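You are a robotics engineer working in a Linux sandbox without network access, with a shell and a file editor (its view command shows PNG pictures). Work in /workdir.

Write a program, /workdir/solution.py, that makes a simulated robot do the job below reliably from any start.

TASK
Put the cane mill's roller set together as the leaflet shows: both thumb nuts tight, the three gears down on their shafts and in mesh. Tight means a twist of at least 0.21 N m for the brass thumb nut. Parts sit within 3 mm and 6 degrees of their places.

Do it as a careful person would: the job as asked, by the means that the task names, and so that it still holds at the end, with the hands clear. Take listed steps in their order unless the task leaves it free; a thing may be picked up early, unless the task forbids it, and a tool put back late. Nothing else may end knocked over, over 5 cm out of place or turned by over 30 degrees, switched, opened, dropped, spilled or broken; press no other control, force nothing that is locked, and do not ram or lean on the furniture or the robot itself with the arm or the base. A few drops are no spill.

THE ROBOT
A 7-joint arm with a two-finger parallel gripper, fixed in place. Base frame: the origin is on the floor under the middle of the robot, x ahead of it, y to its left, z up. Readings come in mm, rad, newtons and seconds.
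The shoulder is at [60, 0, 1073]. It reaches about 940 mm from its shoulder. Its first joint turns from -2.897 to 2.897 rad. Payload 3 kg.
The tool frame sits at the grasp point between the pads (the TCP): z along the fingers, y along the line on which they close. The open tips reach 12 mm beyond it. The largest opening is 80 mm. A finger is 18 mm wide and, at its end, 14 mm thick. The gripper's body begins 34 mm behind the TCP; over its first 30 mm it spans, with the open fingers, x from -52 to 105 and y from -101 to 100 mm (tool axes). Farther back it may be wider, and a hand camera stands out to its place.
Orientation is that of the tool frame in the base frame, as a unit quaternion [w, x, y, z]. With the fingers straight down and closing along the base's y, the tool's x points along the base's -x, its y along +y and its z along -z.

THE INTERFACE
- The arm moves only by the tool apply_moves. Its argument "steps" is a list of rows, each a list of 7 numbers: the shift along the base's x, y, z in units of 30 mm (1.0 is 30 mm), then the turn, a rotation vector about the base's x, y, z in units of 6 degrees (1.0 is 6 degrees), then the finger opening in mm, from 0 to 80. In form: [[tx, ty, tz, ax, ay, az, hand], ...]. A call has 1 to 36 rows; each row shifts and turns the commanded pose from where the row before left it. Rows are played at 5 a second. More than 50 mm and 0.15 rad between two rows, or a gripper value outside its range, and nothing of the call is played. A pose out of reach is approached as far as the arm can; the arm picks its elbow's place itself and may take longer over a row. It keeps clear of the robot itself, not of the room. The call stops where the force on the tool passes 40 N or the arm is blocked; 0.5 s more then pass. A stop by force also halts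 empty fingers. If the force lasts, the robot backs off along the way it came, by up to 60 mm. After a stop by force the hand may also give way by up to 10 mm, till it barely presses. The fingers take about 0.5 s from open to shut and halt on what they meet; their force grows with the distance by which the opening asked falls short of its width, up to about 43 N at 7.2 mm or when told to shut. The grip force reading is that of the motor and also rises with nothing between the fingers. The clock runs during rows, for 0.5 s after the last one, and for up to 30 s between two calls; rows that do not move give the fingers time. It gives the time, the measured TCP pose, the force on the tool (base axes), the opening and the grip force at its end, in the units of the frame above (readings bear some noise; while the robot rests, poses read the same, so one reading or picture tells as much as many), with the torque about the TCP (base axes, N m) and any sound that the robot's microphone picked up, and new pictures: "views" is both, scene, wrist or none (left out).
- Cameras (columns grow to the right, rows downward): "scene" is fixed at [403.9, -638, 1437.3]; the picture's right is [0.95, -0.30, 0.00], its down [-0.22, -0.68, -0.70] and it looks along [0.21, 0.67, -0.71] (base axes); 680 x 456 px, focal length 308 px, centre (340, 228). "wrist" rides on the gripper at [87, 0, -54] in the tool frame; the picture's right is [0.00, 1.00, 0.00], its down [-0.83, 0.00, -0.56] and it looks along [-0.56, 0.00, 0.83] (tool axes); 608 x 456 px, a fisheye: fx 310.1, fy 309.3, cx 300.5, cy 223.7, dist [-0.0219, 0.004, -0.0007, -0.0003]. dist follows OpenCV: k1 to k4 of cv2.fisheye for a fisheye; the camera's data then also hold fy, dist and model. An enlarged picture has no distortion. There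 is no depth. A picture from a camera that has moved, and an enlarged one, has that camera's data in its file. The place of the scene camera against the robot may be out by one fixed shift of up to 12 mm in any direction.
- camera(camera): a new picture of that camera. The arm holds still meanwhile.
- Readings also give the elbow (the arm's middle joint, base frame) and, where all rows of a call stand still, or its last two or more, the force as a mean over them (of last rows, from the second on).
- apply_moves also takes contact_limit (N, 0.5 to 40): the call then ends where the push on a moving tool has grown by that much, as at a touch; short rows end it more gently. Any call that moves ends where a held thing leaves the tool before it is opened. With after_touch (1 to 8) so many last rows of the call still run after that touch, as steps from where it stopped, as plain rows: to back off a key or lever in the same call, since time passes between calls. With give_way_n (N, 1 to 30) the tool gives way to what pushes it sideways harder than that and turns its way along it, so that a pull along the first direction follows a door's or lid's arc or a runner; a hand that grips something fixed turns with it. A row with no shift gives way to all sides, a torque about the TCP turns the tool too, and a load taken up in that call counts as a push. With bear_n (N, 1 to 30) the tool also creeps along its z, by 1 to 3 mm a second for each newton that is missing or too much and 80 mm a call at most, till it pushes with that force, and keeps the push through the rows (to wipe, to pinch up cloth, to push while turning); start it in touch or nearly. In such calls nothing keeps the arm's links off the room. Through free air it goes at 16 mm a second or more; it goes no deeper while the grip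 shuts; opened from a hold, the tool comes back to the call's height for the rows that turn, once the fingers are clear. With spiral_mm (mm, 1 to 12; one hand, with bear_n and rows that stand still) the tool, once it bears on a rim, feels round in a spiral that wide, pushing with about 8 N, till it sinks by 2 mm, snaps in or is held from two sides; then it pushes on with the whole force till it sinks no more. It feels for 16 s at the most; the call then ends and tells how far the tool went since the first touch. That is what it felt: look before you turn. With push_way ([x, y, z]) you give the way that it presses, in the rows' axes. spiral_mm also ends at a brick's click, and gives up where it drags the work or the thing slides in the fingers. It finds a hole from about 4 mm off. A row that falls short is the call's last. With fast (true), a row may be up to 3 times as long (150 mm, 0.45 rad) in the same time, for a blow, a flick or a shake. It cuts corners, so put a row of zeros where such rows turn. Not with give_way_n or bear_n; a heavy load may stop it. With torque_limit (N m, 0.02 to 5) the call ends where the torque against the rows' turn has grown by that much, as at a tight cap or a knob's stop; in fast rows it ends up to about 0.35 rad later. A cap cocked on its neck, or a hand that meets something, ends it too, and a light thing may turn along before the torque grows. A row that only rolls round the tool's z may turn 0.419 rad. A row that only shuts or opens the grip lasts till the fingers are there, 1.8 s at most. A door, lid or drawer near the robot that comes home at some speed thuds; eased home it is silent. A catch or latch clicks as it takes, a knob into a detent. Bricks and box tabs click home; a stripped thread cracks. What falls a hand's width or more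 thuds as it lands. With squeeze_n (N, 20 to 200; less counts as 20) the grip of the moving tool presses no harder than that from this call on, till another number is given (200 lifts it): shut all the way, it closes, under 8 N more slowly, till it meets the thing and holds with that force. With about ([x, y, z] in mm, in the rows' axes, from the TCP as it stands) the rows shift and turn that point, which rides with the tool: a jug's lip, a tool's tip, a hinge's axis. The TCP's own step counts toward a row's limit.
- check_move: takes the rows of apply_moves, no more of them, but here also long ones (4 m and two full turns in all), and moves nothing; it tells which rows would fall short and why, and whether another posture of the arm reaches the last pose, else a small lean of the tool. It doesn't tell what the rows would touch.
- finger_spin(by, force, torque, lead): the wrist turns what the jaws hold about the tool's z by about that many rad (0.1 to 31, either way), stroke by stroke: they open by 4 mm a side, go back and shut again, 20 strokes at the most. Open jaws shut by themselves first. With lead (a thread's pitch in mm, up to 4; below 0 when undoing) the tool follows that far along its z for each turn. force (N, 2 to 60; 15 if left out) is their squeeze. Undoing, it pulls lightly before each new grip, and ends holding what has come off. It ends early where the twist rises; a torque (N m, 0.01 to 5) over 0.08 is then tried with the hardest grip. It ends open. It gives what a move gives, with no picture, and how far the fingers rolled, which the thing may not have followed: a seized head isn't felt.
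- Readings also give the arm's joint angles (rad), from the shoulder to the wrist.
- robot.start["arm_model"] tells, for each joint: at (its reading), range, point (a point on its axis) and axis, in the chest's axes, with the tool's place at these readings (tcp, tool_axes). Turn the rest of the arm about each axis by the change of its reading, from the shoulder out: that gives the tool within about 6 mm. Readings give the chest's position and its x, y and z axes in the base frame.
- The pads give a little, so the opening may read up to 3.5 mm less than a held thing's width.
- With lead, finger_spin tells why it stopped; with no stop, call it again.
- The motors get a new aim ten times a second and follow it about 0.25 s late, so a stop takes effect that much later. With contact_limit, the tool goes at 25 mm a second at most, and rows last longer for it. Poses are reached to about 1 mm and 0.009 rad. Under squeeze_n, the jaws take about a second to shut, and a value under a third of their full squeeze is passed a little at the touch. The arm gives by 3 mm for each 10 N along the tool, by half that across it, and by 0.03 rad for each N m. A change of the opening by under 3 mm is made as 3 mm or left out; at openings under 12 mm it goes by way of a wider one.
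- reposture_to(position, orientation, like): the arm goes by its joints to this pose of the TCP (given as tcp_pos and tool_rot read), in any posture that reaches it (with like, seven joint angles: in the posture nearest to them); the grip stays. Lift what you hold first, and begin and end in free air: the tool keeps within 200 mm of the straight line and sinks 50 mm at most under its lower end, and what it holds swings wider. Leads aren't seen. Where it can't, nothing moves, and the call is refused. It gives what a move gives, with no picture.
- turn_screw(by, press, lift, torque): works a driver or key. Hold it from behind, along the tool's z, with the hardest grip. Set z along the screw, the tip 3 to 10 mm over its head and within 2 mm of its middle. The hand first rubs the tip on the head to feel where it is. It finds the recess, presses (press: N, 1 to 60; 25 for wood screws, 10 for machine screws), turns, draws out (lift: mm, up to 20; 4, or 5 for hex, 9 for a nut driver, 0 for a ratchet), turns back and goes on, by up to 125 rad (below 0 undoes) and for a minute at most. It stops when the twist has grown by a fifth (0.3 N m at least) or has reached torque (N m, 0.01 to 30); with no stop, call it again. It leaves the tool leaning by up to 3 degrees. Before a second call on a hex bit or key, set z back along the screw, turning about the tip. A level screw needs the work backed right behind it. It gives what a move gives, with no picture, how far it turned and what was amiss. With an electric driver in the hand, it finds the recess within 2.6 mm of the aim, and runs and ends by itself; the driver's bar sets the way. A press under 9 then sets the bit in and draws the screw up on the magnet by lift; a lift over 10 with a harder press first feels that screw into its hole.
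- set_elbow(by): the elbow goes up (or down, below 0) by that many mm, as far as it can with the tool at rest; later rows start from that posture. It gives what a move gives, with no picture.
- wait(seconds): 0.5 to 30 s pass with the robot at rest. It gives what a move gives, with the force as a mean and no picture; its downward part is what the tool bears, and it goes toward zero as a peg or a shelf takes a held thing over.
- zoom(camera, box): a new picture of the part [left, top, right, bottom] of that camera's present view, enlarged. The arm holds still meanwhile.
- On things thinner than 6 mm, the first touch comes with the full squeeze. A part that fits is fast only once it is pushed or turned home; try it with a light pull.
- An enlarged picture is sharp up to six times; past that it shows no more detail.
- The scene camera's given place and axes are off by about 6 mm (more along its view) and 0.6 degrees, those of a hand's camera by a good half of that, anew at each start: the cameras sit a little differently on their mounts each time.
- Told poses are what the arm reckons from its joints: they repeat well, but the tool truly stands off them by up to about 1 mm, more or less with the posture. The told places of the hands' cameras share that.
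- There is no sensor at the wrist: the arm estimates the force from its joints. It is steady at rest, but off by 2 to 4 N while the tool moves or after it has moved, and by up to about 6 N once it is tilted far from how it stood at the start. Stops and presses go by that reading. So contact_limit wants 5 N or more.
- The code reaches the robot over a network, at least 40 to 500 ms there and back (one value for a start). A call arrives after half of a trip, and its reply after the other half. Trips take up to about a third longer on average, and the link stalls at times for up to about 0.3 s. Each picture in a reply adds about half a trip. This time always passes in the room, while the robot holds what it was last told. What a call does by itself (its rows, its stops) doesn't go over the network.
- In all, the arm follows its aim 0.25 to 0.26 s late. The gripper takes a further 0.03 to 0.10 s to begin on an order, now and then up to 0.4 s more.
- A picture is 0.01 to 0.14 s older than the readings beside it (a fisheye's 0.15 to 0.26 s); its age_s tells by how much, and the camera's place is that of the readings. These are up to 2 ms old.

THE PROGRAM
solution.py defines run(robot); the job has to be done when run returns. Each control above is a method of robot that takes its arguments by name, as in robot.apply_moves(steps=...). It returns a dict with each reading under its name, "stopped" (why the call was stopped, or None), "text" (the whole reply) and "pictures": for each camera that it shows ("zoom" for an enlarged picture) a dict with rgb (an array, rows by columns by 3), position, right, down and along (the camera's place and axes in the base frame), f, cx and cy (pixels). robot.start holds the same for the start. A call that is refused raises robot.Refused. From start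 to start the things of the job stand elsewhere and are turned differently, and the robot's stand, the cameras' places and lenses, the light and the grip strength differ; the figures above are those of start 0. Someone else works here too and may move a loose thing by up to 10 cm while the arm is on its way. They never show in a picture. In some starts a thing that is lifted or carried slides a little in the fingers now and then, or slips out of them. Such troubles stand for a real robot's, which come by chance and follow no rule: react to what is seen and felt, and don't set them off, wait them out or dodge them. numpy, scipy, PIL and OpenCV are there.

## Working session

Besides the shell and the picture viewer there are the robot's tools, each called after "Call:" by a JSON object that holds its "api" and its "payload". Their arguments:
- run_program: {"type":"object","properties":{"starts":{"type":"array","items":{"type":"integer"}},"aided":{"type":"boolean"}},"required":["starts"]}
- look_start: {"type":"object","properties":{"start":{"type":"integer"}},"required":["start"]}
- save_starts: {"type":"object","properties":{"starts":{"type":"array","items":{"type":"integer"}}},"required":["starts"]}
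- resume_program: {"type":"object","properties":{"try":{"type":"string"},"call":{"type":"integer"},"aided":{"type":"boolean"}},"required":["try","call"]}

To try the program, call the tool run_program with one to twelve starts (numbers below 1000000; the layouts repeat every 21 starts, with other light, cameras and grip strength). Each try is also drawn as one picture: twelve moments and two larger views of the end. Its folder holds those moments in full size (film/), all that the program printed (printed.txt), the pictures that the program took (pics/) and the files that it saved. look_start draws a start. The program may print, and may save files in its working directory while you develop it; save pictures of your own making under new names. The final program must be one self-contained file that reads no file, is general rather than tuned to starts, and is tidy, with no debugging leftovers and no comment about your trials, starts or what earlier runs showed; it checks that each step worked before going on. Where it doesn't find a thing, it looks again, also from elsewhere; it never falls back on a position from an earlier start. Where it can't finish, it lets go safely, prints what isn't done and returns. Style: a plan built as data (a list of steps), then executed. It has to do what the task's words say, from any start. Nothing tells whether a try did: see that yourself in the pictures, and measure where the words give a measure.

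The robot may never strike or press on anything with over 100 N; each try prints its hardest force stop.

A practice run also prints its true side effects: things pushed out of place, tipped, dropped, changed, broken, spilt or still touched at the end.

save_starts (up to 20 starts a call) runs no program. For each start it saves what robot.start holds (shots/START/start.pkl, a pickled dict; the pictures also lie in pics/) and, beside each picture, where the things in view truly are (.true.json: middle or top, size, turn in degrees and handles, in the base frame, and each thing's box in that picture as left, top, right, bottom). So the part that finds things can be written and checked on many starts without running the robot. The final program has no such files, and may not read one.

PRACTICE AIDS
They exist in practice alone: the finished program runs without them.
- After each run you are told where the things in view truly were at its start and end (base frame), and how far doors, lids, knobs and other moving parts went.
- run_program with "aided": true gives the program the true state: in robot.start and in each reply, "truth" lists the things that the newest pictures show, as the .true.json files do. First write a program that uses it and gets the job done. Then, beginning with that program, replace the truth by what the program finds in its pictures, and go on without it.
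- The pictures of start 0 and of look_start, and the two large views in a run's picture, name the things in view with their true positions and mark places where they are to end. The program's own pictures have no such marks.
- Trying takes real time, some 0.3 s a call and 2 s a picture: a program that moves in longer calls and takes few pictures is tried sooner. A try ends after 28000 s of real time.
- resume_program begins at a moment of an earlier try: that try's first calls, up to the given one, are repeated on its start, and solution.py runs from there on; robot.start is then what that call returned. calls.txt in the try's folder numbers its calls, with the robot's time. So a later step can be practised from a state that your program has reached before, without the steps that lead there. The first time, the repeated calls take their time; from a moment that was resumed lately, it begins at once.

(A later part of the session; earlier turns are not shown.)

```bash
cd /workdir && cat build.sh && wc -l src/*.py && cat src/10_head.py src/20_shapes.py
```

```text
#!/bin/bash
cd /workdir; cat src/[1-8]*.py "$@" > solution.py; python3 -c "import ast;ast.parse(open('solution.py').read())" && wc -l solution.py
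   100 src/10_head.py
   270 src/20_shapes.py
   271 src/30_vision.py
   179 src/40_find.py
   183 src/50_arm.py
   344 src/60_scene.py
   170 src/70_grips.py
   268 src/75_hand.py
   328 src/80_fitter.py
  2113 total
"""Assembles the cane mill's roller set in the order of its leaflet.

Every part is found by matching its edges in the hand camera's pictures, taken,
measured again in the fingers, and felt into its place.  Units: mm, rad, N.
"""
import functools
import itertools
from collections import namedtuple

import cv2
import numpy as np
from scipy.optimize import least_squares
from scipy.spatial.transform import Rotation

DEG = np.pi / 180
EX, EY, UP = np.eye(3)


class Trouble(Exception):
    """A step did not work out."""


# ---------------------------------------------------------------- poses

def turn(vector):
    return cv2.Rodrigues(np.asarray(vector, float))[0]


def turn_of(axes):
    return Rotation.from_matrix(axes).as_rotvec()


def pose(place=(0, 0, 0), axes=np.eye(3)):
    result = np.eye(4)
    result[:3, :3], result[:3, 3] = axes, place
    return result


def spun(angle, axis=UP):
    return pose(axes=turn(np.multiply(axis, angle)))


def flat(x, y, z, yaw=0.0):
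    return pose((x, y, z), turn((0, 0, yaw)))


def levelled(where):
    return flat(*where[:3, 3], heading(where[:3, 0]))


def shifted(start, by):
    return pose(start[:3, 3] + by, start[:3, :3])


def inverse(forward):
    return pose(-forward[:3, :3].T @ forward[:3, 3], forward[:3, :3].T)


def carry(where, points):
    return np.asarray(points, float) @ where[:3, :3].T + where[:3, 3]


def unit(vector):
    return vector / np.maximum(np.linalg.norm(vector, axis=-1, keepdims=True), 1e-9)


def heading(vector):
    return float(np.arctan2(vector[1], vector[0]))


def level(angle):
    return np.array([np.cos(angle), np.sin(angle), 0.0])


def wrap(angle, period=2 * np.pi):
    return (angle + period / 2) % period - period / 2


def tilt(where):
    return float(np.arccos(np.clip(where[2, 2], -1, 1)))


def apart(one, other):
    """Level distance between two poses."""
    return float(np.linalg.norm(one[:2, 3] - other[:2, 3]))


def swing(source, target):
    """The shortest rotation that takes one direction to another."""
    normal = np.cross(source, target)
    return turn(unit(normal) * np.arctan2(np.linalg.norm(normal), source @ target))


def span(half, step):
    count = int(round(half / step))
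    return np.arange(-count, count + 1) * step


def square_grid(half, step):
    return np.array([(x, y, 0.0) for x in span(half, step) for y in span(half, step)])


# ---------------------------------------------------------------- the parts' shapes

class Shape:
    """The edges and solids of a thing, in its own axes."""

    def __init__(self, name, period=None):
        self.name, self.period = name, period
        self.points = np.zeros((0, 3))
        self.tangents = np.zeros((0, 3))
        self.tubes, self.outlined, self.boxes, self.patches = [], [], [], []
        self.grain = None

    def add(self, points, tangents):
        self.points = np.vstack([self.points, points])
        self.tangents = np.vstack([self.tangents, unit(np.asarray(tangents, float))])
        return self

    def ring(self, radius, z, count, at=(0, 0)):
        angle = np.arange(count) * 2 * np.pi / count
        cos, sin = np.cos(angle), np.sin(angle)
        return self.add(np.c_[at[0] + radius * cos, at[1] + radius * sin, np.full(count, z)],
                        np.c_[-sin, cos, np.zeros(count)])

    def line(self, start, end, count):
        start, end = np.array(start, float), np.array(end, float)
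        share = (np.arange(count) + 1) / (count + 1)
        return self.add(start + np.outer(share, end - start), np.tile(end - start, (count, 1)))

    def rectangle(self, half_x, half_y, z, counts, at=(0, 0)):
        x, y = at
        for side in (-1, 1):
            self.line((x - half_x, y + side * half_y, z), (x + half_x, y + side * half_y, z), counts[0])
            self.line((x + side * half_x, y - half_y, z), (x + side * half_x, y + half_y, z), counts[1])
        return self

    def tube(self, radius, low, high, outline=0, at=(0, 0)):
        self.tubes.append((np.array(at, float), radius, low, high))
        if outline:
            self.outlined.append((np.array(at, float), radius, np.linspace(low, high, outline + 2)[1:-1]))
        return self

    def box(self, low, high):
        self.boxes.append((np.array(low, float), np.array(high, float)))
        return self

    def patch(self, colour, xs, ys, zs):
        self.patches.append((colour, np.array(list(itertools.product(xs, ys, zs)), float)))
        return self

    def round_patch(self, colour, radius, z, middles=((0, 0),)):
        points = [(*at, z) + radius * level(angle) for at in middles for angle in np.arange(8) * np.pi / 4]
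        self.patches.append((colour, np.array(points)))
        return self

    def hides(self, points, eye, slack=-0.45):
        """Which points the solids hide from the eye, both in the shape's axes."""
        ray = eye - points
        ray = np.where(np.abs(ray) < 1e-6, 1e-6, ray)
        hidden = np.zeros(len(points), bool)
        for low, high in self.boxes:
            a, b = (low - slack - points) / ray, (high + slack - points) / ray
            hidden |= np.maximum(np.minimum(a, b).max(1), 0) < np.minimum(np.maximum(a, b).min(1), 1)
        square = (ray[:, :2] ** 2).sum(1)
        for at, radius, low, high in self.tubes:
            offset = points[:, :2] - at
            middle = -(offset * ray[:, :2]).sum(1) / square
            half = np.sqrt(np.maximum(middle ** 2 - ((offset ** 2).sum(1) - (radius + slack) ** 2) / square, 0))
            a, b = (low - slack - points[:, 2]) / ray[:, 2], (high + slack - points[:, 2]) / ray[:, 2]
            enter = np.maximum(np.maximum(middle - half, np.minimum(a, b)), 0)
            hidden |= enter < np.minimum(np.minimum(middle + half, np.maximum(a, b)), 1)
        return hidden

    def gap(self, points):
        """Distance of points, in the shape's axes, from its solids."""
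        gaps = [np.linalg.norm(np.maximum(np.maximum(low - points, points - high), 0), axis=1)
                for low, high in self.boxes]
        for at, radius, low, high in self.tubes:
            across = np.linalg.norm(points[:, :2] - at, axis=1) - radius
            along = np.maximum(low - points[:, 2], points[:, 2] - high)
            gaps.append(np.hypot(np.maximum(across, 0), np.maximum(along, 0)))
        return np.min(gaps, axis=0)

    def cloud(self):
        return self.skin(8)

    def middle(self):
        return (self.cloud.min(0) + self.cloud.max(0)) / 2

    def size(self):
        """How far the solids reach from the middle."""
        return float(np.linalg.norm(self.cloud - self.middle, axis=1).max())

    def skin(self, spacing):
        """Points all over the solids."""
        def steps(low, high):
            return np.linspace(low, high, int(np.ceil((high - low) / spacing)) + 1)
        clouds = []
        for low, high in self.boxes:
            grid = np.array(list(itertools.product(*map(steps, low, high))))
            clouds.append(grid[((grid == low) | (grid == high)).any(1)])
        for at, radius, low, high in self.tubes:
            rim = [radius * level(arc / radius) for arc in steps(0, 2 * np.pi * radius)]
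            clouds += [np.add(rim, (*at, z)) for z in steps(low, high)]
        return np.vstack(clouds)

    def edges(self, where, eye):
        """The edge points and their directions that show from the eye, in the base frame."""
        eye = carry(inverse(where), eye)
        points, tangents = [self.points], [self.tangents]
        for at, radius, heights in self.outlined:
            toward = eye[:2] - at
            if np.linalg.norm(toward) > 1.3 * radius:
                spread = np.arccos(radius / np.linalg.norm(toward))
                for side in (-spread, spread):
                    rim = at + radius * level(heading(toward) + side)[:2]
                    points.append(np.c_[np.tile(rim, (len(heights), 1)), heights])
                    tangents.append(np.tile(UP, (len(heights), 1)))
        points, tangents = np.vstack(points), np.vstack(tangents)
        shown = ~self.hides(points, eye)
        return carry(where, points[shown]), tangents[shown] @ where[:3, :3].T


# The frame's axes: x through its posts, z = 0 on the table.
POSTS = ((90, 0), (-90, 0))
SHAFTS = ((0, 20), (36, -16), (-36, -16))
BASE_TOP, BEARING_TOP, POST_TOP, STUD_TOP = 20.0, 33.0, 108.2, 121.2
ROLLER_FOOT = 22.3
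JOURNAL, BARREL_TOP, ROUND_TOP, ROLLER_LENGTH = 12.0, 81.0, 101.0, 119.0
PLATE_THICK, TAB_Y, TAB_TOP = 6.0, -49.0, 30.0
BUSH_BODY, BUSH_HEIGHT = 6.0, 14.0
NUT_HEIGHT = 17.5
GEAR_THICK, GEAR_HEIGHT = 12.0, 22.0
TRAY_FLOOR, TRAY_RIM = 4.0, 16.0


def frame_shape():
    shape = Shape('frame', 2 * np.pi).box((-110, -60, 0), (110, 62, BASE_TOP))
    for at in SHAFTS:
        shape.ring(13.9, BEARING_TOP - 0.2, 36, at).ring(7.45, BEARING_TOP, 20, at)
        shape.tube(14, BASE_TOP, BEARING_TOP - 0.2, at=at)
    for at in POSTS:
        shape.ring(9, POST_TOP, 28, at).tube(9, BASE_TOP, POST_TOP, 8, at)
        shape.ring(3.1, STUD_TOP, 10, at).tube(3.8, POST_TOP, STUD_TOP - 0.8, at=at)
    return shape.patch('green', span(102, 34), (-52, 54), [BASE_TOP]).round_patch('brass', 11, BEARING_TOP, SHAFTS)


def roller_shape(name, radius, rim, fluted):
    shape = Shape(name, np.pi / 2)
    shape.radius, shape.grain = radius, Shape('barrel').tube(radius - 0.4, JOURNAL, BARREL_TOP)
    for z in np.linspace(JOURNAL + 7, BARREL_TOP - 7, 8):
        shape.grain.ring(radius - 0.8, z, 15)
    if fluted:
        shape.grain.tangents[:] = UP
    shape.tube(radius - 0.4, JOURNAL, BARREL_TOP, 16).ring(rim, BARREL_TOP, 48).ring(rim, JOURNAL, 32)
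    shape.tube(7, 0, JOURNAL, 3).ring(6.7, 0, 12)
    shape.tube(7, BARREL_TOP, ROUND_TOP, 6).ring(7, ROUND_TOP, 12)
    shape.box((-5, -5, ROUND_TOP), (5, 5, ROLLER_LENGTH - 1.5))
    shape.rectangle(3.45, 3.45, ROLLER_LENGTH, (3, 3)).rectangle(5, 5, ROLLER_LENGTH - 1.5, (4, 4))
    for x, y in itertools.product((-5, 5), repeat=2):
        shape.line((x, y, ROUND_TOP), (x, y, ROLLER_LENGTH - 1.5), 5)
    return shape


def plate_shape():
    shape = Shape('bearing plate', 2 * np.pi)
    shape.box((-108, -54, 0), (108, 50, PLATE_THICK)).box((-18, -54, PLATE_THICK), (18, -44, TAB_TOP))
    shape.rectangle(107.85, 51.8, PLATE_THICK, (26, 13), (0, -2)).rectangle(18, 5, TAB_TOP - 0.4, (6, 2), (0, TAB_Y))
    for at in SHAFTS:
        shape.ring(11.9, PLATE_THICK, 28, at)
    for at in POSTS:
        shape.ring(4.6, PLATE_THICK, 18, at)
    return shape.patch('green', span(100, 25), (-38, 42), [PLATE_THICK])


def bush_shape():
    shape = Shape('bush').tube(11.5, 0, BUSH_BODY, 2).tube(16, BUSH_BODY, BUSH_HEIGHT - 0.4, 4)
    shape.round_patch('brass', 11, BUSH_HEIGHT / 2).ring(11.2, 0, 32).ring(7.85, 0, 24)
    return shape.ring(15.8, BUSH_HEIGHT - 0.1, 44).ring(7.85, BUSH_HEIGHT, 28).ring(15.9, BUSH_BODY + 0.1, 36)


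def nut_shape():
    shape = Shape('thumb nut').tube(10, 0, 5).tube(14.8, 5, NUT_HEIGHT - 0.5, 5)
    shape.round_patch('brass', 9, NUT_HEIGHT / 2).ring(9.7, 0, 28).ring(4.1, 0, 14)
    return shape.ring(14.0, NUT_HEIGHT, 56).ring(14.6, 5.2, 24)


def gear_shape(name, teeth, root, tip):
    shape = Shape(name, np.pi / 2).tube(tip, 0, GEAR_THICK).tube(12, GEAR_THICK, GEAR_HEIGHT - 0.6)
    shape.teeth, shape.radius = teeth, tip
    shape.round_patch('dark', root - 2, GEAR_THICK).ring(11.5, GEAR_HEIGHT, 24)
    shape.rectangle(5.43, 5.43, GEAR_HEIGHT, (6, 6)).rectangle(5.43, 5.43, 0, (6, 6))
    for face, angle in itertools.product((0 * UP, GEAR_THICK * UP), np.arange(teeth) * 2 * np.pi / teeth):
        out, side, between = level(angle), level(angle + np.pi / 2), angle + np.pi / teeth
        shape.add([tip * out + face, root * level(between) + face], [side, level(between + np.pi / 2)])
        for flank in (-side, side):
            shape.add([(root + 2.5) * out + 2.45 * flank + face, (tip - 1.5) * out + 1.55 * flank + face],
                      [out, out - 0.4 * flank])
    return shape


def tray_shape(name, rings=(), rails=()):
    shape = Shape(name, 2 * np.pi)
    for side in (-1, 1):
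        shape.line((-125, side * 154.5, 15), (125, side * 154.5, 15), 28)
        shape.line((side * 139.5, -140, 15), (side * 139.5, 140, 15), 30)
        shape.box((-139, side * 152 - 2.5, 0), (139, side * 152 + 2.5, TRAY_RIM - 1))
        shape.box((side * 137 - 2.5, -154, 0), (side * 137 + 2.5, 154, TRAY_RIM - 1))
    for at in rings:
        shape.tube(19.5, TRAY_FLOOR, 17, at=at).ring(19.3, 17, 20, at).ring(8, 17, 10, at)
    for x in rails:
        shape.box((x - 5, 20, TRAY_FLOOR), (x + 5, 120, TRAY_RIM)).rectangle(5, 50, TRAY_RIM, (2, 20), (x, 70))
    shape.grain = shape
    return shape


def leaflet_shape():
    """The leaflet in the axes of its lower edge, with y leading behind it."""
    shape = Shape('leaflet', 2 * np.pi).line((-210, 0, 1), (210, 0, 1), 40)
    for x in (-210, 210):
        shape.line((x, 0, 1), (x, 134, 265), 24)
    for low in range(0, 265, 14):
        shape.box((-210, low * 134 / 265 + 1, low), (210, 195, low + 14))
    return shape


def corner_shape():
    """The table's front corner at the wall: x runs along the front edge to the right, y to the back."""
    shape = Shape('table corner', 2 * np.pi).line((0, 0, 0), (700, 0, 0), 50).line((0, 0, 0), (0, 450, 0), 60)
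    return shape.patch('red', [0], span(200, 50) + 150, (15, 40))


@functools.cache
def finger_shape(opening):
    """Both fingers in the tool's axes, with the edges of their tips that face the camera."""
    shape = Shape('fingers')
    for side in (-1, 1):
        inner, seam, outer = side * (opening / 2 + np.array([0, 9.3, 14]))
        shape.line((9, inner, 9.3), (9, outer, 9.3), 14).line((9, seam, -6), (9, seam, 9), 8)
        for half, near, far, back, front in ((9, 0, 14, -7, 12), (10.5, 2, 19, -18, -7), (10.5, 7, 27, -36, -18)):
            near, far = sorted((side * (opening / 2 + near), side * (opening / 2 + far)))
            shape.box((-half, near, back), (half, far, front))
    return shape


FRAME, PLATE, BUSH, NUT = frame_shape(), plate_shape(), bush_shape(), nut_shape()
LEAFLET, CORNER = leaflet_shape(), corner_shape()
TRAYS = (tray_shape('roller tray', rings=((-60, 75), (60, 90), (60, -20))), tray_shape('gear tray', rails=(-65, 65)))
TRAY_BOTTOM = Shape('tray bottom').box((-138, -153, 0), (138, 153, TRAY_FLOOR))
LARGE_ROLLER = roller_shape('large roller', 27.0, 26.2, fluted=True)
SMALL_ROLLER = roller_shape('small roller', 21.0, 20.3, fluted=False)
LARGE_GEAR = gear_shape('large gear', 16, 24.5, 32.3)
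SMALL_GEAR = gear_shape('small gear', 12, 17.2, 25.0)
ROLLERS, GEARS = (LARGE_ROLLER, SMALL_ROLLER), (LARGE_GEAR, SMALL_GEAR)
SMALL_PARTS = (BUSH, NUT, *GEARS)
PALM = Shape('palm').box((-21, -103, -105), (21, 103, -34))
HAND = Shape('hand').box((-23, -105, -105), (23, 105, -32)).box((-54, -19, -82), (-23, 19, -40))
HAND.box((66, -18, -78), (108, 18, -33)).box((23, -12, -100), (90, 12, -58))
HAND.tube(52, -140, -102).box((-40, -92, -150), (40, 0, -102)).tube(60, -260, -140)
HAND_SKIN = HAND.skin(8)
WRIST_SKIN = 72 * unit(Shape('wrist').box((-5, -5, -5), (5, 5, 5)).skin(1))


@functools.cache
def finger_skin(opening):
    return finger_shape(opening).skin(4)
```

```bash
cd /workdir && cat src/30_vision.py src/40_find.py
```

```text
# ---------------------------------------------------------------- pictures and edge matching

HAND_CAMERA = pose((87, 0, -54), np.array([[0, 1, 0], [-0.8269, 0, -0.5623], [-0.5623, 0, 0.8269]]).T)


class View:
    """An enlarged picture of the hand camera.  `mount` holds how that sits off its told place."""

    def __init__(self, picture, mount, tool, opening):
        self.rgb = np.ascontiguousarray(picture['rgb'])
        self.height, self.width = self.rgb.shape[:2]
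        self.focal, self.centre = float(picture['f']), np.array([picture['cx'], picture['cy']]) - 0.5
        self.mount, self.tool, self.fingers = mount, tool, finger_shape(round(opening, 1))
        self.hand = [(self.fingers, tool), (PALM, tool)]
        self.fields, self.extents, self.placed = {}, {}, (None, None)

    @property
    def camera(self):
        if self.placed[0] != tuple(self.mount):
            self.placed = tuple(self.mount), self.tool @ HAND_CAMERA @ pose(self.mount[:3], turn(self.mount[3:]))
        return self.placed[1]

    @property
    def eye(self):
        return self.camera[:3, 3]

    def project(self, points):
        local = (points - self.eye) @ self.camera[:3, :3]
        return local[..., :2] / np.maximum(local[..., 2:], 1e-3) * self.focal + self.centre

    def spread(self, points, shifts):
        """Columns and rows of all points under all shifts."""
        lens = np.array([[self.focal, 0, 0], [0, self.focal, 0], [*self.centre, 1]])
        fixed, moved = ((part @ self.camera[:3, :3] @ lens).T.astype(np.float32) for part in (points - self.eye, shifts))
        column, row, depth = (fixed[k] + moved[k, :, None] for k in range(3))
        depth = np.maximum(depth, 1)
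        return column / depth, row / depth

    def scale(self, point):
        """Pixels to the millimetre at a point."""
        return self.focal / max(np.linalg.norm(point - self.eye), 1.0)

    def shows(self, points, blockers=(), border=4):
        """Which points lie in the picture, clear of the hand and of the (shape, pose) blockers."""
        pixels = self.project(points)
        shown = (pixels > border).all(1) & (pixels < (self.width - border, self.height - border)).all(1)
        low, high = pixels.min(0, initial=1e9), pixels.max(0, initial=-1e9)
        for shape, where in [*blockers, *self.hand]:
            near, far = self.extent(shape, where)
            if (low < far).all() and (high > near).all():
                back = inverse(where)
                shown &= ~shape.hides(carry(back, points), carry(back, self.eye), 1.0)
        return shown

    def extent(self, shape, where):
        """The corners of the part of the picture that a thing covers."""
        key = shape, where.tobytes()
        if key not in self.extents:
            pixels = self.project(carry(where, shape.cloud))
            self.extents[key] = pixels.min(0) - 25, pixels.max(0) + 25
        return self.extents[key]

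    @functools.lru_cache(maxsize=9)
    def tones(self):
        return cv2.GaussianBlur(np.sqrt(self.rgb.astype(np.float32) / 255), (0, 0), 0.9)

    def paint(self, colour):
        """A map of where the picture is green, brass, red or dark."""
        if colour not in self.fields:
            tones = np.log(cv2.GaussianBlur(self.tones(), (0, 0), 1.0) + 0.02)
            red, green, blue = cv2.split(tones)
            mask = {'green': (green - red > 0.05) & (green - blue > 0.10),
                    'brass': (green - blue > 0.22) & (red - green > -0.03),
                    'red': (red - green > 0.33) & (green - blue < 0.1),
                    'dark': green < np.percentile(green[::8, ::8], 85) - 0.12}[colour]
            self.fields[colour] = mask.astype(np.uint8)
        return self.fields[colour]

    def field(self, blur):
        """Direction of the edges as (cos, sin) of twice their normal's angle, faded where they are faint."""
        blur = float(np.clip(2 ** (round(2 * np.log2(max(blur, 0.1))) / 2), 0.7, 11.3))
        if blur not in self.fields:
            tones = cv2.GaussianBlur(self.tones(), (0, 0), 0.4 * blur)
            across, down = (cv2.Sobel(tones, cv2.CV_32F, *way) / 8 for way in ((1, 0), (0, 1)))
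            tensor = np.dstack([(across * across).sum(2), (down * down).sum(2), (across * down).sum(2)])
            xx, yy, xy = cv2.split(cv2.GaussianBlur(tensor, (0, 0), 0.7 * blur))
            total = xx + yy + cv2.GaussianBlur(xx + yy, (0, 0), 4 * blur) * 0.25 + (0.008 / np.sqrt(blur)) ** 2
            self.fields[blur] = as_bytes(np.dstack([xx - yy, 2 * xy]) / total[..., None])
        return self.fields[blur]

    def grain(self):
        """Like `field`, for the finest lines however faint."""
        if 'grain' not in self.fields:
            grey = self.tones().mean(2)
            grey = grey - cv2.GaussianBlur(grey, (0, 0), 2.5)
            across, down = (cv2.Sobel(grey, cv2.CV_32F, *way) / 8 for way in ((1, 0), (0, 1)))
            xx, yy, xy = cv2.split(cv2.GaussianBlur(np.dstack([across ** 2, down ** 2, across * down]), (0, 0), 2))
            ways = np.dstack([xx - yy, 2 * xy]) / (xx + yy + 1e-6)[..., None]
            self.fields['grain'] = as_bytes(cv2.GaussianBlur(ways, (0, 0), 2))
        return self.fields['grain']

    def normals(self, points, tangents):
        pixels = self.project(points)
        along = unit(self.project(points + 0.1 * tangents) - pixels)
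        return pixels, np.stack([-along[..., 1], along[..., 0]], -1)

    def edge_offsets(self, pixels, normals, reach):
        """How far along each normal the best edge of that direction lies, and whether there is one."""
        steps = span(reach + 1.5, 0.5)
        line = pixels[:, None] + normals[:, None] * steps[None, :, None]
        aside = normals[:, None, ::-1] * (1, -1)
        left, right = (sample(self.tones(), line + side * aside) for side in (-1, 1))
        profile = (left + right) / 2
        rise = np.linalg.norm(profile[:, 2:] - profile[:, :-2], axis=2)
        skew = np.linalg.norm(right - left, axis=2)[:, 1:-1] / 2
        steps = steps[1:-1]
        peak = (rise[:, 1:-1] >= rise[:, :-2]) & (rise[:, 1:-1] > rise[:, 2:]) & (rise > 1.8 * skew)[:, 1:-1]
        merit = np.sqrt(rise[:, 1:-1]) * np.exp(-0.5 * (steps[1:-1] / reach) ** 2) * peak
        row, best = np.arange(len(pixels)), merit.argmax(1) + 1
        before, top, after = (rise[row, best + k] for k in (-1, 0, 1))
        exact = steps[best] + 0.25 * (before - after) / np.minimum(before - 2 * top + after, -1e-6)
        return exact, peak[row, best - 1] & (top > 0.007)


def as_bytes(values):
    """Values from -1 to 1, packed round 128."""
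    return (128.5 + 127 * values).astype(np.uint8)


def sample(image, pixels):
    pixels = np.clip(pixels, -1e4, 1e4).astype(np.float32)
    return cv2.remap(image, pixels[..., 0], pixels[..., 1], cv2.INTER_LINEAR)


def painted(views, points, colour, shifts=np.zeros((1, 3)), blockers=()):
    """Under each shift, the share of the points in view that have the colour."""
    hits, count = np.zeros(len(shifts)), 0
    for view in views:
        shown = points[view.shows(points, blockers)]
        if len(shown):
            hits += cv2.remap(view.paint(colour), *view.spread(shown, shifts), cv2.INTER_LINEAR).sum(1)
            count += len(shown)
    return hits / max(count, 1)


def agreement(shape, views, start, shifts, step, blockers, of_grain=False):
    """Under each shift, how well the directions of the shape's edges agree with the pictures."""
    total, count = np.zeros(len(shifts)), 0
    for view in views:
        points, tangents = (part[::1 + (step > 3)] for part in shape.edges(start, view.eye))
        shown = view.shows(points, blockers)
        if shown.sum() >= 8:
            _, normals = view.normals(points[shown], tangents[shown])
            field = view.grain() if of_grain else view.field(0.6 * step * view.scale(start[:3, 3]))
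            found = cv2.remap(field, *view.spread(points[shown], shifts), cv2.INTER_LINEAR, borderValue=(128, 128))
            wanted = np.c_[normals[:, 0] ** 2 - normals[:, 1] ** 2, 2 * normals[:, 0] * normals[:, 1]] / 127
            total += (found.reshape(len(shifts), -1) - np.float32(128)) @ wanted.ravel().astype(np.float32)
            count += shown.sum() + 0.2 * (~shown).sum()
    return total / max(count, 1)


def scan(shape, views, starts, shifts, step, blockers=()):
    """Scores of all start poses (rows) under all shifts (columns)."""
    scores = np.zeros((len(starts), len(shifts)))
    for row, start in enumerate(starts):
        scores[row] = agreement(shape, views, start, shifts, step, blockers)
        if shape.grain and step > 2:
            scores[row] = 0.7 * scores[row] + 0.3 * agreement(shape.grain, views, start, shifts, step, blockers, True)
        for colour, points in shape.patches if step > 3 else ():
            scores[row] -= 0.5 * (1 - painted(views, carry(start, points), colour, shifts, blockers))
    return scores


def best_of(shape, views, starts, shifts, step, blockers=()):
    scores = scan(shape, views, starts, shifts, step, blockers)
    row, column = np.unravel_index(scores.argmax(), scores.shape)
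    return shifted(starts[row], shifts[column]), scores[row, column]


Match = namedtuple('Match', 'pose share count')
FREE = (20, 20, 20, 0.5, 0.5, 0.5)
ANY_LEVEL = (20, 20, 20, 0.002, 0.002, 0.5)
UPRIGHT = (20, 20, 3, 0.002, 0.002, 0.5)
ON_LEVEL = (20, 20, 1.0, 0.002, 0.002, 0.5)
RESTING = (20, 20, 0.1, 0.0005, 0.0005, 0.5)


def edge_equations(shape, where, view, reach, blockers):
    """For each edge point in view: its place, the direction in which it is measured, and its miss in mm."""
    points, tangents = shape.edges(where, view.eye)
    shown = view.shows(points, blockers)
    points, tangents = points[shown], tangents[shown]
    if len(points) < 4:
        return None
    pixels, normals = view.normals(points, tangents)
    offsets, found = view.edge_offsets(pixels, normals, max(1.5, reach * view.scale(where[:3, 3])))
    slope = np.stack([((view.project(points + 0.1 * axis) - pixels) * normals).sum(1) for axis in np.eye(3)], 1) * 10
    size = np.linalg.norm(slope, axis=1)
    return points, slope / size[:, None], np.where(found, offsets / size, 1e3), 1 / np.median(size)


def fit(shape, start, views, freedom=ON_LEVEL, reach=2.0, blockers=(), axes=np.eye(3), of_fingers=()):
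    """Moves a pose till the shape's edges lie on those of the pictures.

    `freedom` tells how far it may be off along and about `axes`.  Given views of
    the fingers, the camera's mount is adjusted as well.
    """
    where, moved = start.copy(), np.zeros(6)
    mount = of_fingers[0].mount if of_fingers else None
    stiffness = 1 / np.r_[freedom, (5, 5, 5, 0.007, 0.007, 0.007) if mount is not None else (1e-6,) * 6] ** 2
    share, count = 0.0, 0
    for window in [*np.geomspace(max(reach, 0.6), 0.6, 6), 0.6, 0.5]:
        normal, pull, hits, count = np.diag(stiffness), np.zeros(12), 0, 0
        pull[:6] -= stiffness[:6] * moved
        if mount is not None:
            pull[6:] -= stiffness[6:] * mount
        for view in [*views, *of_fingers]:
            own = view in of_fingers
            equations = edge_equations(*((view.fingers, view.tool) if own else (shape, where)), view, window, blockers)
            if equations is None:
                continue
            points, slope, miss, pixel = equations
            camera = view.camera
            rows = np.hstack([slope @ axes, np.cross(points - where[:3, 3], slope) @ axes,
                              -slope @ camera[:3, :3], -np.cross(points - camera[:3, 3], slope) @ camera[:3, :3]])
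            if own:
                rows[:, :6] = 0
            blur = max(0.5 * window, 0.7 * pixel)
            weight = (miss < 999) / (1 + (miss / blur) ** 2) ** 2 / (0.25 if own else max(0.5, 1.5 * pixel)) ** 2
            normal += rows.T @ (rows * weight[:, None])
            pull += rows.T @ (weight * miss)
            hits += (np.abs(miss) < max(0.45, pixel)).sum()
            count += len(miss)
        change = np.linalg.solve(normal, pull)
        moved += change[:6]
        where = pose(where[:3, 3] + axes @ change[:3], turn(axes @ change[3:6]) @ where[:3, :3])
        if mount is not None:
            mount += change[6:]
        share = hits / max(count, 1)
    return Match(where, share, count)


def turns_of(shape, where, half, step):
    """The pose turned about its own axis, unless the shape is round."""
    if shape.period is None:
        return [where]
    return [where @ spun(angle) for angle in span(min(half, shape.period / 2), step)]


def rocks_of(shape, where, half, step):
    """The pose tipped to all sides about the shape's middle."""
    return [where @ pose(shape.middle) @ pose(axes=turn(way)) @ pose(-shape.middle) for way in square_grid(half, step)]


def locate(shape, guess, views, within=6.0, yaw=0.1, freedom=ON_LEVEL, blockers=(), heights=(0,), rock=0.0):
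    """Searches round a guess and fits the best candidate."""
    size = np.linalg.norm(shape.points[:, :2], axis=1).max()
    step = max(1.0, within / (4 if rock else 12))
    while True:
        heights = span(within, step) if rock else heights
        shifts = np.vstack([square_grid(within, step) + height * UP for height in heights])
        turning = min(1.3 * step / size, 6 * DEG)
        if rock:
            guess, _ = best_of(shape, views, rocks_of(shape, guess, rock, rock / 2), shifts, step, blockers)
        guess, _ = best_of(shape, views, turns_of(shape, guess, yaw, turning), shifts, step, blockers)
        if step == 1.0:
            return fit(shape, guess, views, freedom, 1.5, blockers)
        within, step, heights, rock = 2 * step, max(1.0, step / 2.5), (0,), rock / 2.5
        yaw = yaw if size < 40 else 2 * turning


# ---------------------------------------------------------------- finding things on the table

def spots_with(colour, views, spots, height, within):
    """The spots near which the colour shows at that height in at least half of the views of them."""
    hits, count = np.zeros(len(spots)), np.zeros(len(spots))
    points = spots + height * UP
    for view in views:
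        shown = np.flatnonzero(view.shows(points))
        column, row = (part.astype(int) for part in view.spread(points[shown], square_grid(within, within)))
        hits[shown] += view.paint(colour)[row.clip(0, view.height - 1), column.clip(0, view.width - 1)].max(0)
        count[shown] += 1
    return spots[(hits > 0) & (2 * hits >= count)]


def views_of(views, point, count=3):
    """The views that show a point best."""
    column = point + np.outer((0, 40), UP)
    for border in (70, 30, 4):
        chosen = [view for view in views if view.shows(column, border=border).all()]
        if len(chosen) >= min(2, count):
            break
    return sorted(chosen, key=lambda view: -view.scale(point))[:count]


def hunt(shape, rests, views, spots, step, count, blockers=(), eyes=3):
    """The likeliest poses of a shape that lies in one of the `rests` on one of the spots."""
    scores, choices = np.full(len(spots), -1.0), np.zeros(len(spots), int)
    _, tiles = np.unique(np.floor(spots[:, :2] / (24 * step)), axis=0, return_inverse=True)
    for tile in np.unique(tiles):
        inside = np.flatnonzero(tiles.ravel() == tile)
        middle = spots[inside].mean(0)
        seen = views_of(views, middle, eyes)
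        if seen:
            table = scan(shape, seen, [shifted(rest, middle) for rest in rests], spots[inside] - middle, step, blockers)
            scores[inside], choices[inside] = table.max(0), table.argmax(0)
    found = []
    while len(found) < count and scores.size and scores.max() > 0:
        best = scores.argmax()
        found.append((shifted(rests[choices[best]], spots[best]), scores[best]))
        scores[np.linalg.norm(spots - spots[best], axis=1) < max(20, 4 * step)] = -1
    return found


def all_round(count, start=np.eye(4), period=2 * np.pi):
    return [spun(angle) @ start for angle in np.arange(count) * period / count]


def spots_near(middle, reach, step):
    grid = square_grid(reach, step)
    return grid[np.linalg.norm(grid, axis=1) <= reach] + middle


def frame_in(views, spots):
    guesses = hunt(FRAME, all_round(72), views, spots_with('green', views, spots, BASE_TOP, 20), 5, 3)
    matches = [locate(FRAME, guess @ turned, views_of(views, guess[:3, 3], 1), 25, 0.1, ANY_LEVEL, heights=(-12, 0, 12))
               for guess, _ in guesses for turned in (np.eye(4), spun(np.pi))]
    return max((match for match in matches if match.share > 0.62 and match.count > 150),
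               key=lambda match: match.share, default=None)


def fit_mount(frame, views, of_fingers):
    """Adjusts the camera's mount till the views agree on the frame and on the fingertips."""
    mount, points = views[0].mount, FRAME.points[::9]
    marks = [view.project(carry(locate(FRAME, frame, [view], 20, 0.05, ANY_LEVEL).pose, points)) for view in views]

    def misses(values):
        mount[:] = values[4:]
        placed = carry(flat(*values[:4]), points)
        return np.concatenate([(view.project(placed) - mark).ravel() / view.scale(values[:3])
                               for view, mark in zip(views, marks)] + [mount / (4, 4, 4, 0.006, 0.006, 0.006)])

    values = least_squares(misses, np.r_[frame[:3, 3], heading(frame[:3, 0]), mount], loss='soft_l1').x
    depths = span(7, 0.5)
    scores = sum(scan(view.fingers, [view], [view.tool], np.outer(depths, view.tool[:3, 2]), 0.8) for view in of_fingers)
    depth = depths[scores.argmax()]
    mount[:] = values[4:] - np.r_[depth * HAND_CAMERA[2, :3], 0, 0, 0]
    frame = shifted(flat(*values[:4]), depth * UP)
    for reach in (2.5, 1):
        match = fit(FRAME, frame, views, ANY_LEVEL, reach, of_fingers=of_fingers)
        frame = match.pose
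    return match


# Where a search starts from and how finely, how far the part may lie off that, and how much its merit is to be doubted.
Rest = namedtuple('Rest', 'poses step colour freedom rock doubt', defaults=(UPRIGHT, 0, 0))


def tipped(shape, angle, height, ways=1):
    """Poses of a shape that is tipped over by an angle, in so many directions, with its lowest point at a height."""
    turns = all_round(4, period=2 * np.pi / shape.teeth) if shape in GEARS else [np.eye(4)]
    start = spun(angle * DEG, EY) @ pose(-shape.middle)
    start = shifted(start, (height - carry(start, shape.cloud)[:, 2].min()) * UP)
    return [way @ turned for way in all_round(ways, start) for turned in turns]


@functools.cache
def rests_of(shape):
    """The ways in which a part may rest on the table or in a tray: first the usual one, then aslant or tipped over."""
    if shape is PLATE:
        return [Rest(all_round(60, pose((0, 0, 12))), 8, 'green', (20, 20, 8, 0.08, 0.08, 0.5), 8 * DEG)]
    if shape in ROLLERS:
        lying = [turned for lean, rise in ((88, 6), (103, 6), (82, 17)) for turned in all_round(
            30, pose((0, 0, shape.radius + rise)) @ spun(lean * DEG, EY) @ pose(-shape.middle))]
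        return [Rest([pose((0, 0, 2))], 3.5, None), Rest(lying, 4, None, FREE, 12 * DEG)]
    step, colour = (2.5, 'dark') if shape in GEARS else (2, 'brass')
    return [Rest(tipped(shape, 0, 3), step, colour),
            Rest(tipped(shape, 180, 3), step, colour, doubt=0.02),
            Rest(tipped(shape, 0, 7) + tipped(shape, 180, 7), step, colour, FREE, 36 * DEG, 0.13),
            Rest([start for angle in (55, 90, 125) for start in tipped(shape, angle, 3, 12)], step, colour, FREE, 24 * DEG, 0.13)]


def reversals(shape, where):
    """A pose, and the pose end for end if the shape then looks much the same."""
    if shape is PLATE:
        return [where, where @ spun(np.pi)]
    if shape in ROLLERS and tilt(where) > 45 * DEG:
        return [where, where @ pose((0, 0, JOURNAL + BARREL_TOP)) @ spun(np.pi, EY)]
    return [where]


def merit(shape, match, views, blockers, least=30):
    """How well a fitted pose explains the pictures, from 0 to 1; 0 if too few of its edge points show."""
    if match.count < least:
        return 0.0
    steps = (1, 2.5) if shape.grain else (1,)
    scores = [scan(shape, views, [match.pose], np.zeros((1, 3)), step, blockers)[0, 0] for step in steps]
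    return float(match.share + np.mean(scores)) / 2


def doubt_of(shape, rest, where, views, table):
    """What speaks against an unusual pose.  It has to touch the ground, and edge on it would fit any two lines."""
    foot = carry(where, shape.cloud)[:, 2].min() - table
    facing = max(abs(unit(view.eye - where[:3, 3]) @ where[:3, 2]) for view in views)
    return rest.doubt if not rest.doubt or -3 < foot < TRAY_FLOOR + 3 and facing > 0.27 else 1.0


def sightings(shape, rest, views, spots, count, blockers):
    """The fitted poses of a shape's likeliest places, each with its merit."""
    if rest.colour:
        spots = spots_with(rest.colour, views, spots, carry(rest.poses[0], shape.middle)[2], shape.size / 8)
    found = []
    for guess, _ in hunt(shape, rest.poses, views, spots, rest.step, count, blockers, 1 if rest.freedom is FREE else 3):
        seen = views_of(views, carry(guess, shape.middle))
        for start in reversals(shape, guess) if seen else ():
            match = locate(shape, start, seen, rest.step * (3.5 if rest.rock else 2), 0.1 if shape is PLATE else np.pi,
                           rest.freedom, blockers, rock=rest.rock)
            doubt = doubt_of(shape, rest, match.pose, seen, spots[0, 2])
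            found.append((merit(shape, match, seen, blockers) - doubt, match.pose))
    return found


def readings(shape, last, views, within, blockers, table):
    """The fitted poses of a shape near the pose that it had last, each with its merit in the newest view.

    A small part may have come to rest in any of its ways.
    """
    rests = rests_of(shape)
    starts = [(rests[-1 if tilt(last) > 45 * DEG else 0], last)]
    if shape in SMALL_PARTS:
        starts = [(rests[-1]._replace(rock=12 * DEG), last)]
        spot = np.r_[carry(last, shape.middle)[:2], carry(last, shape.cloud)[:, 2].min() - 3]
        for rest in rests:
            poses = [shifted(start, spot) for start in rest.poses]
            starts.append((rest, best_of(shape, views, poses, square_grid(within, 2), 2.5, blockers)[0]))
    found = []
    for rest, start in starts:
        match = locate(shape, start, views, within, 0.15 if shape is PLATE else np.pi, rest.freedom, blockers,
                       rock=rest.rock * (1 if rest.doubt else 0.5))
        doubt = doubt_of(shape, rest, match.pose, views, table)
        found.append((merit(shape, match, views[-1:], blockers) - doubt, shape, match.pose))
    return found


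def overlap(one, other):
    """Whether two (shape, pose) things would fill the same space."""
    return any((shape.gap(carry(inverse(where) @ there, inside.cloud)) < 1).mean() > 0.15
               for (shape, where), (inside, there) in ((one, other), (other, one)))
```

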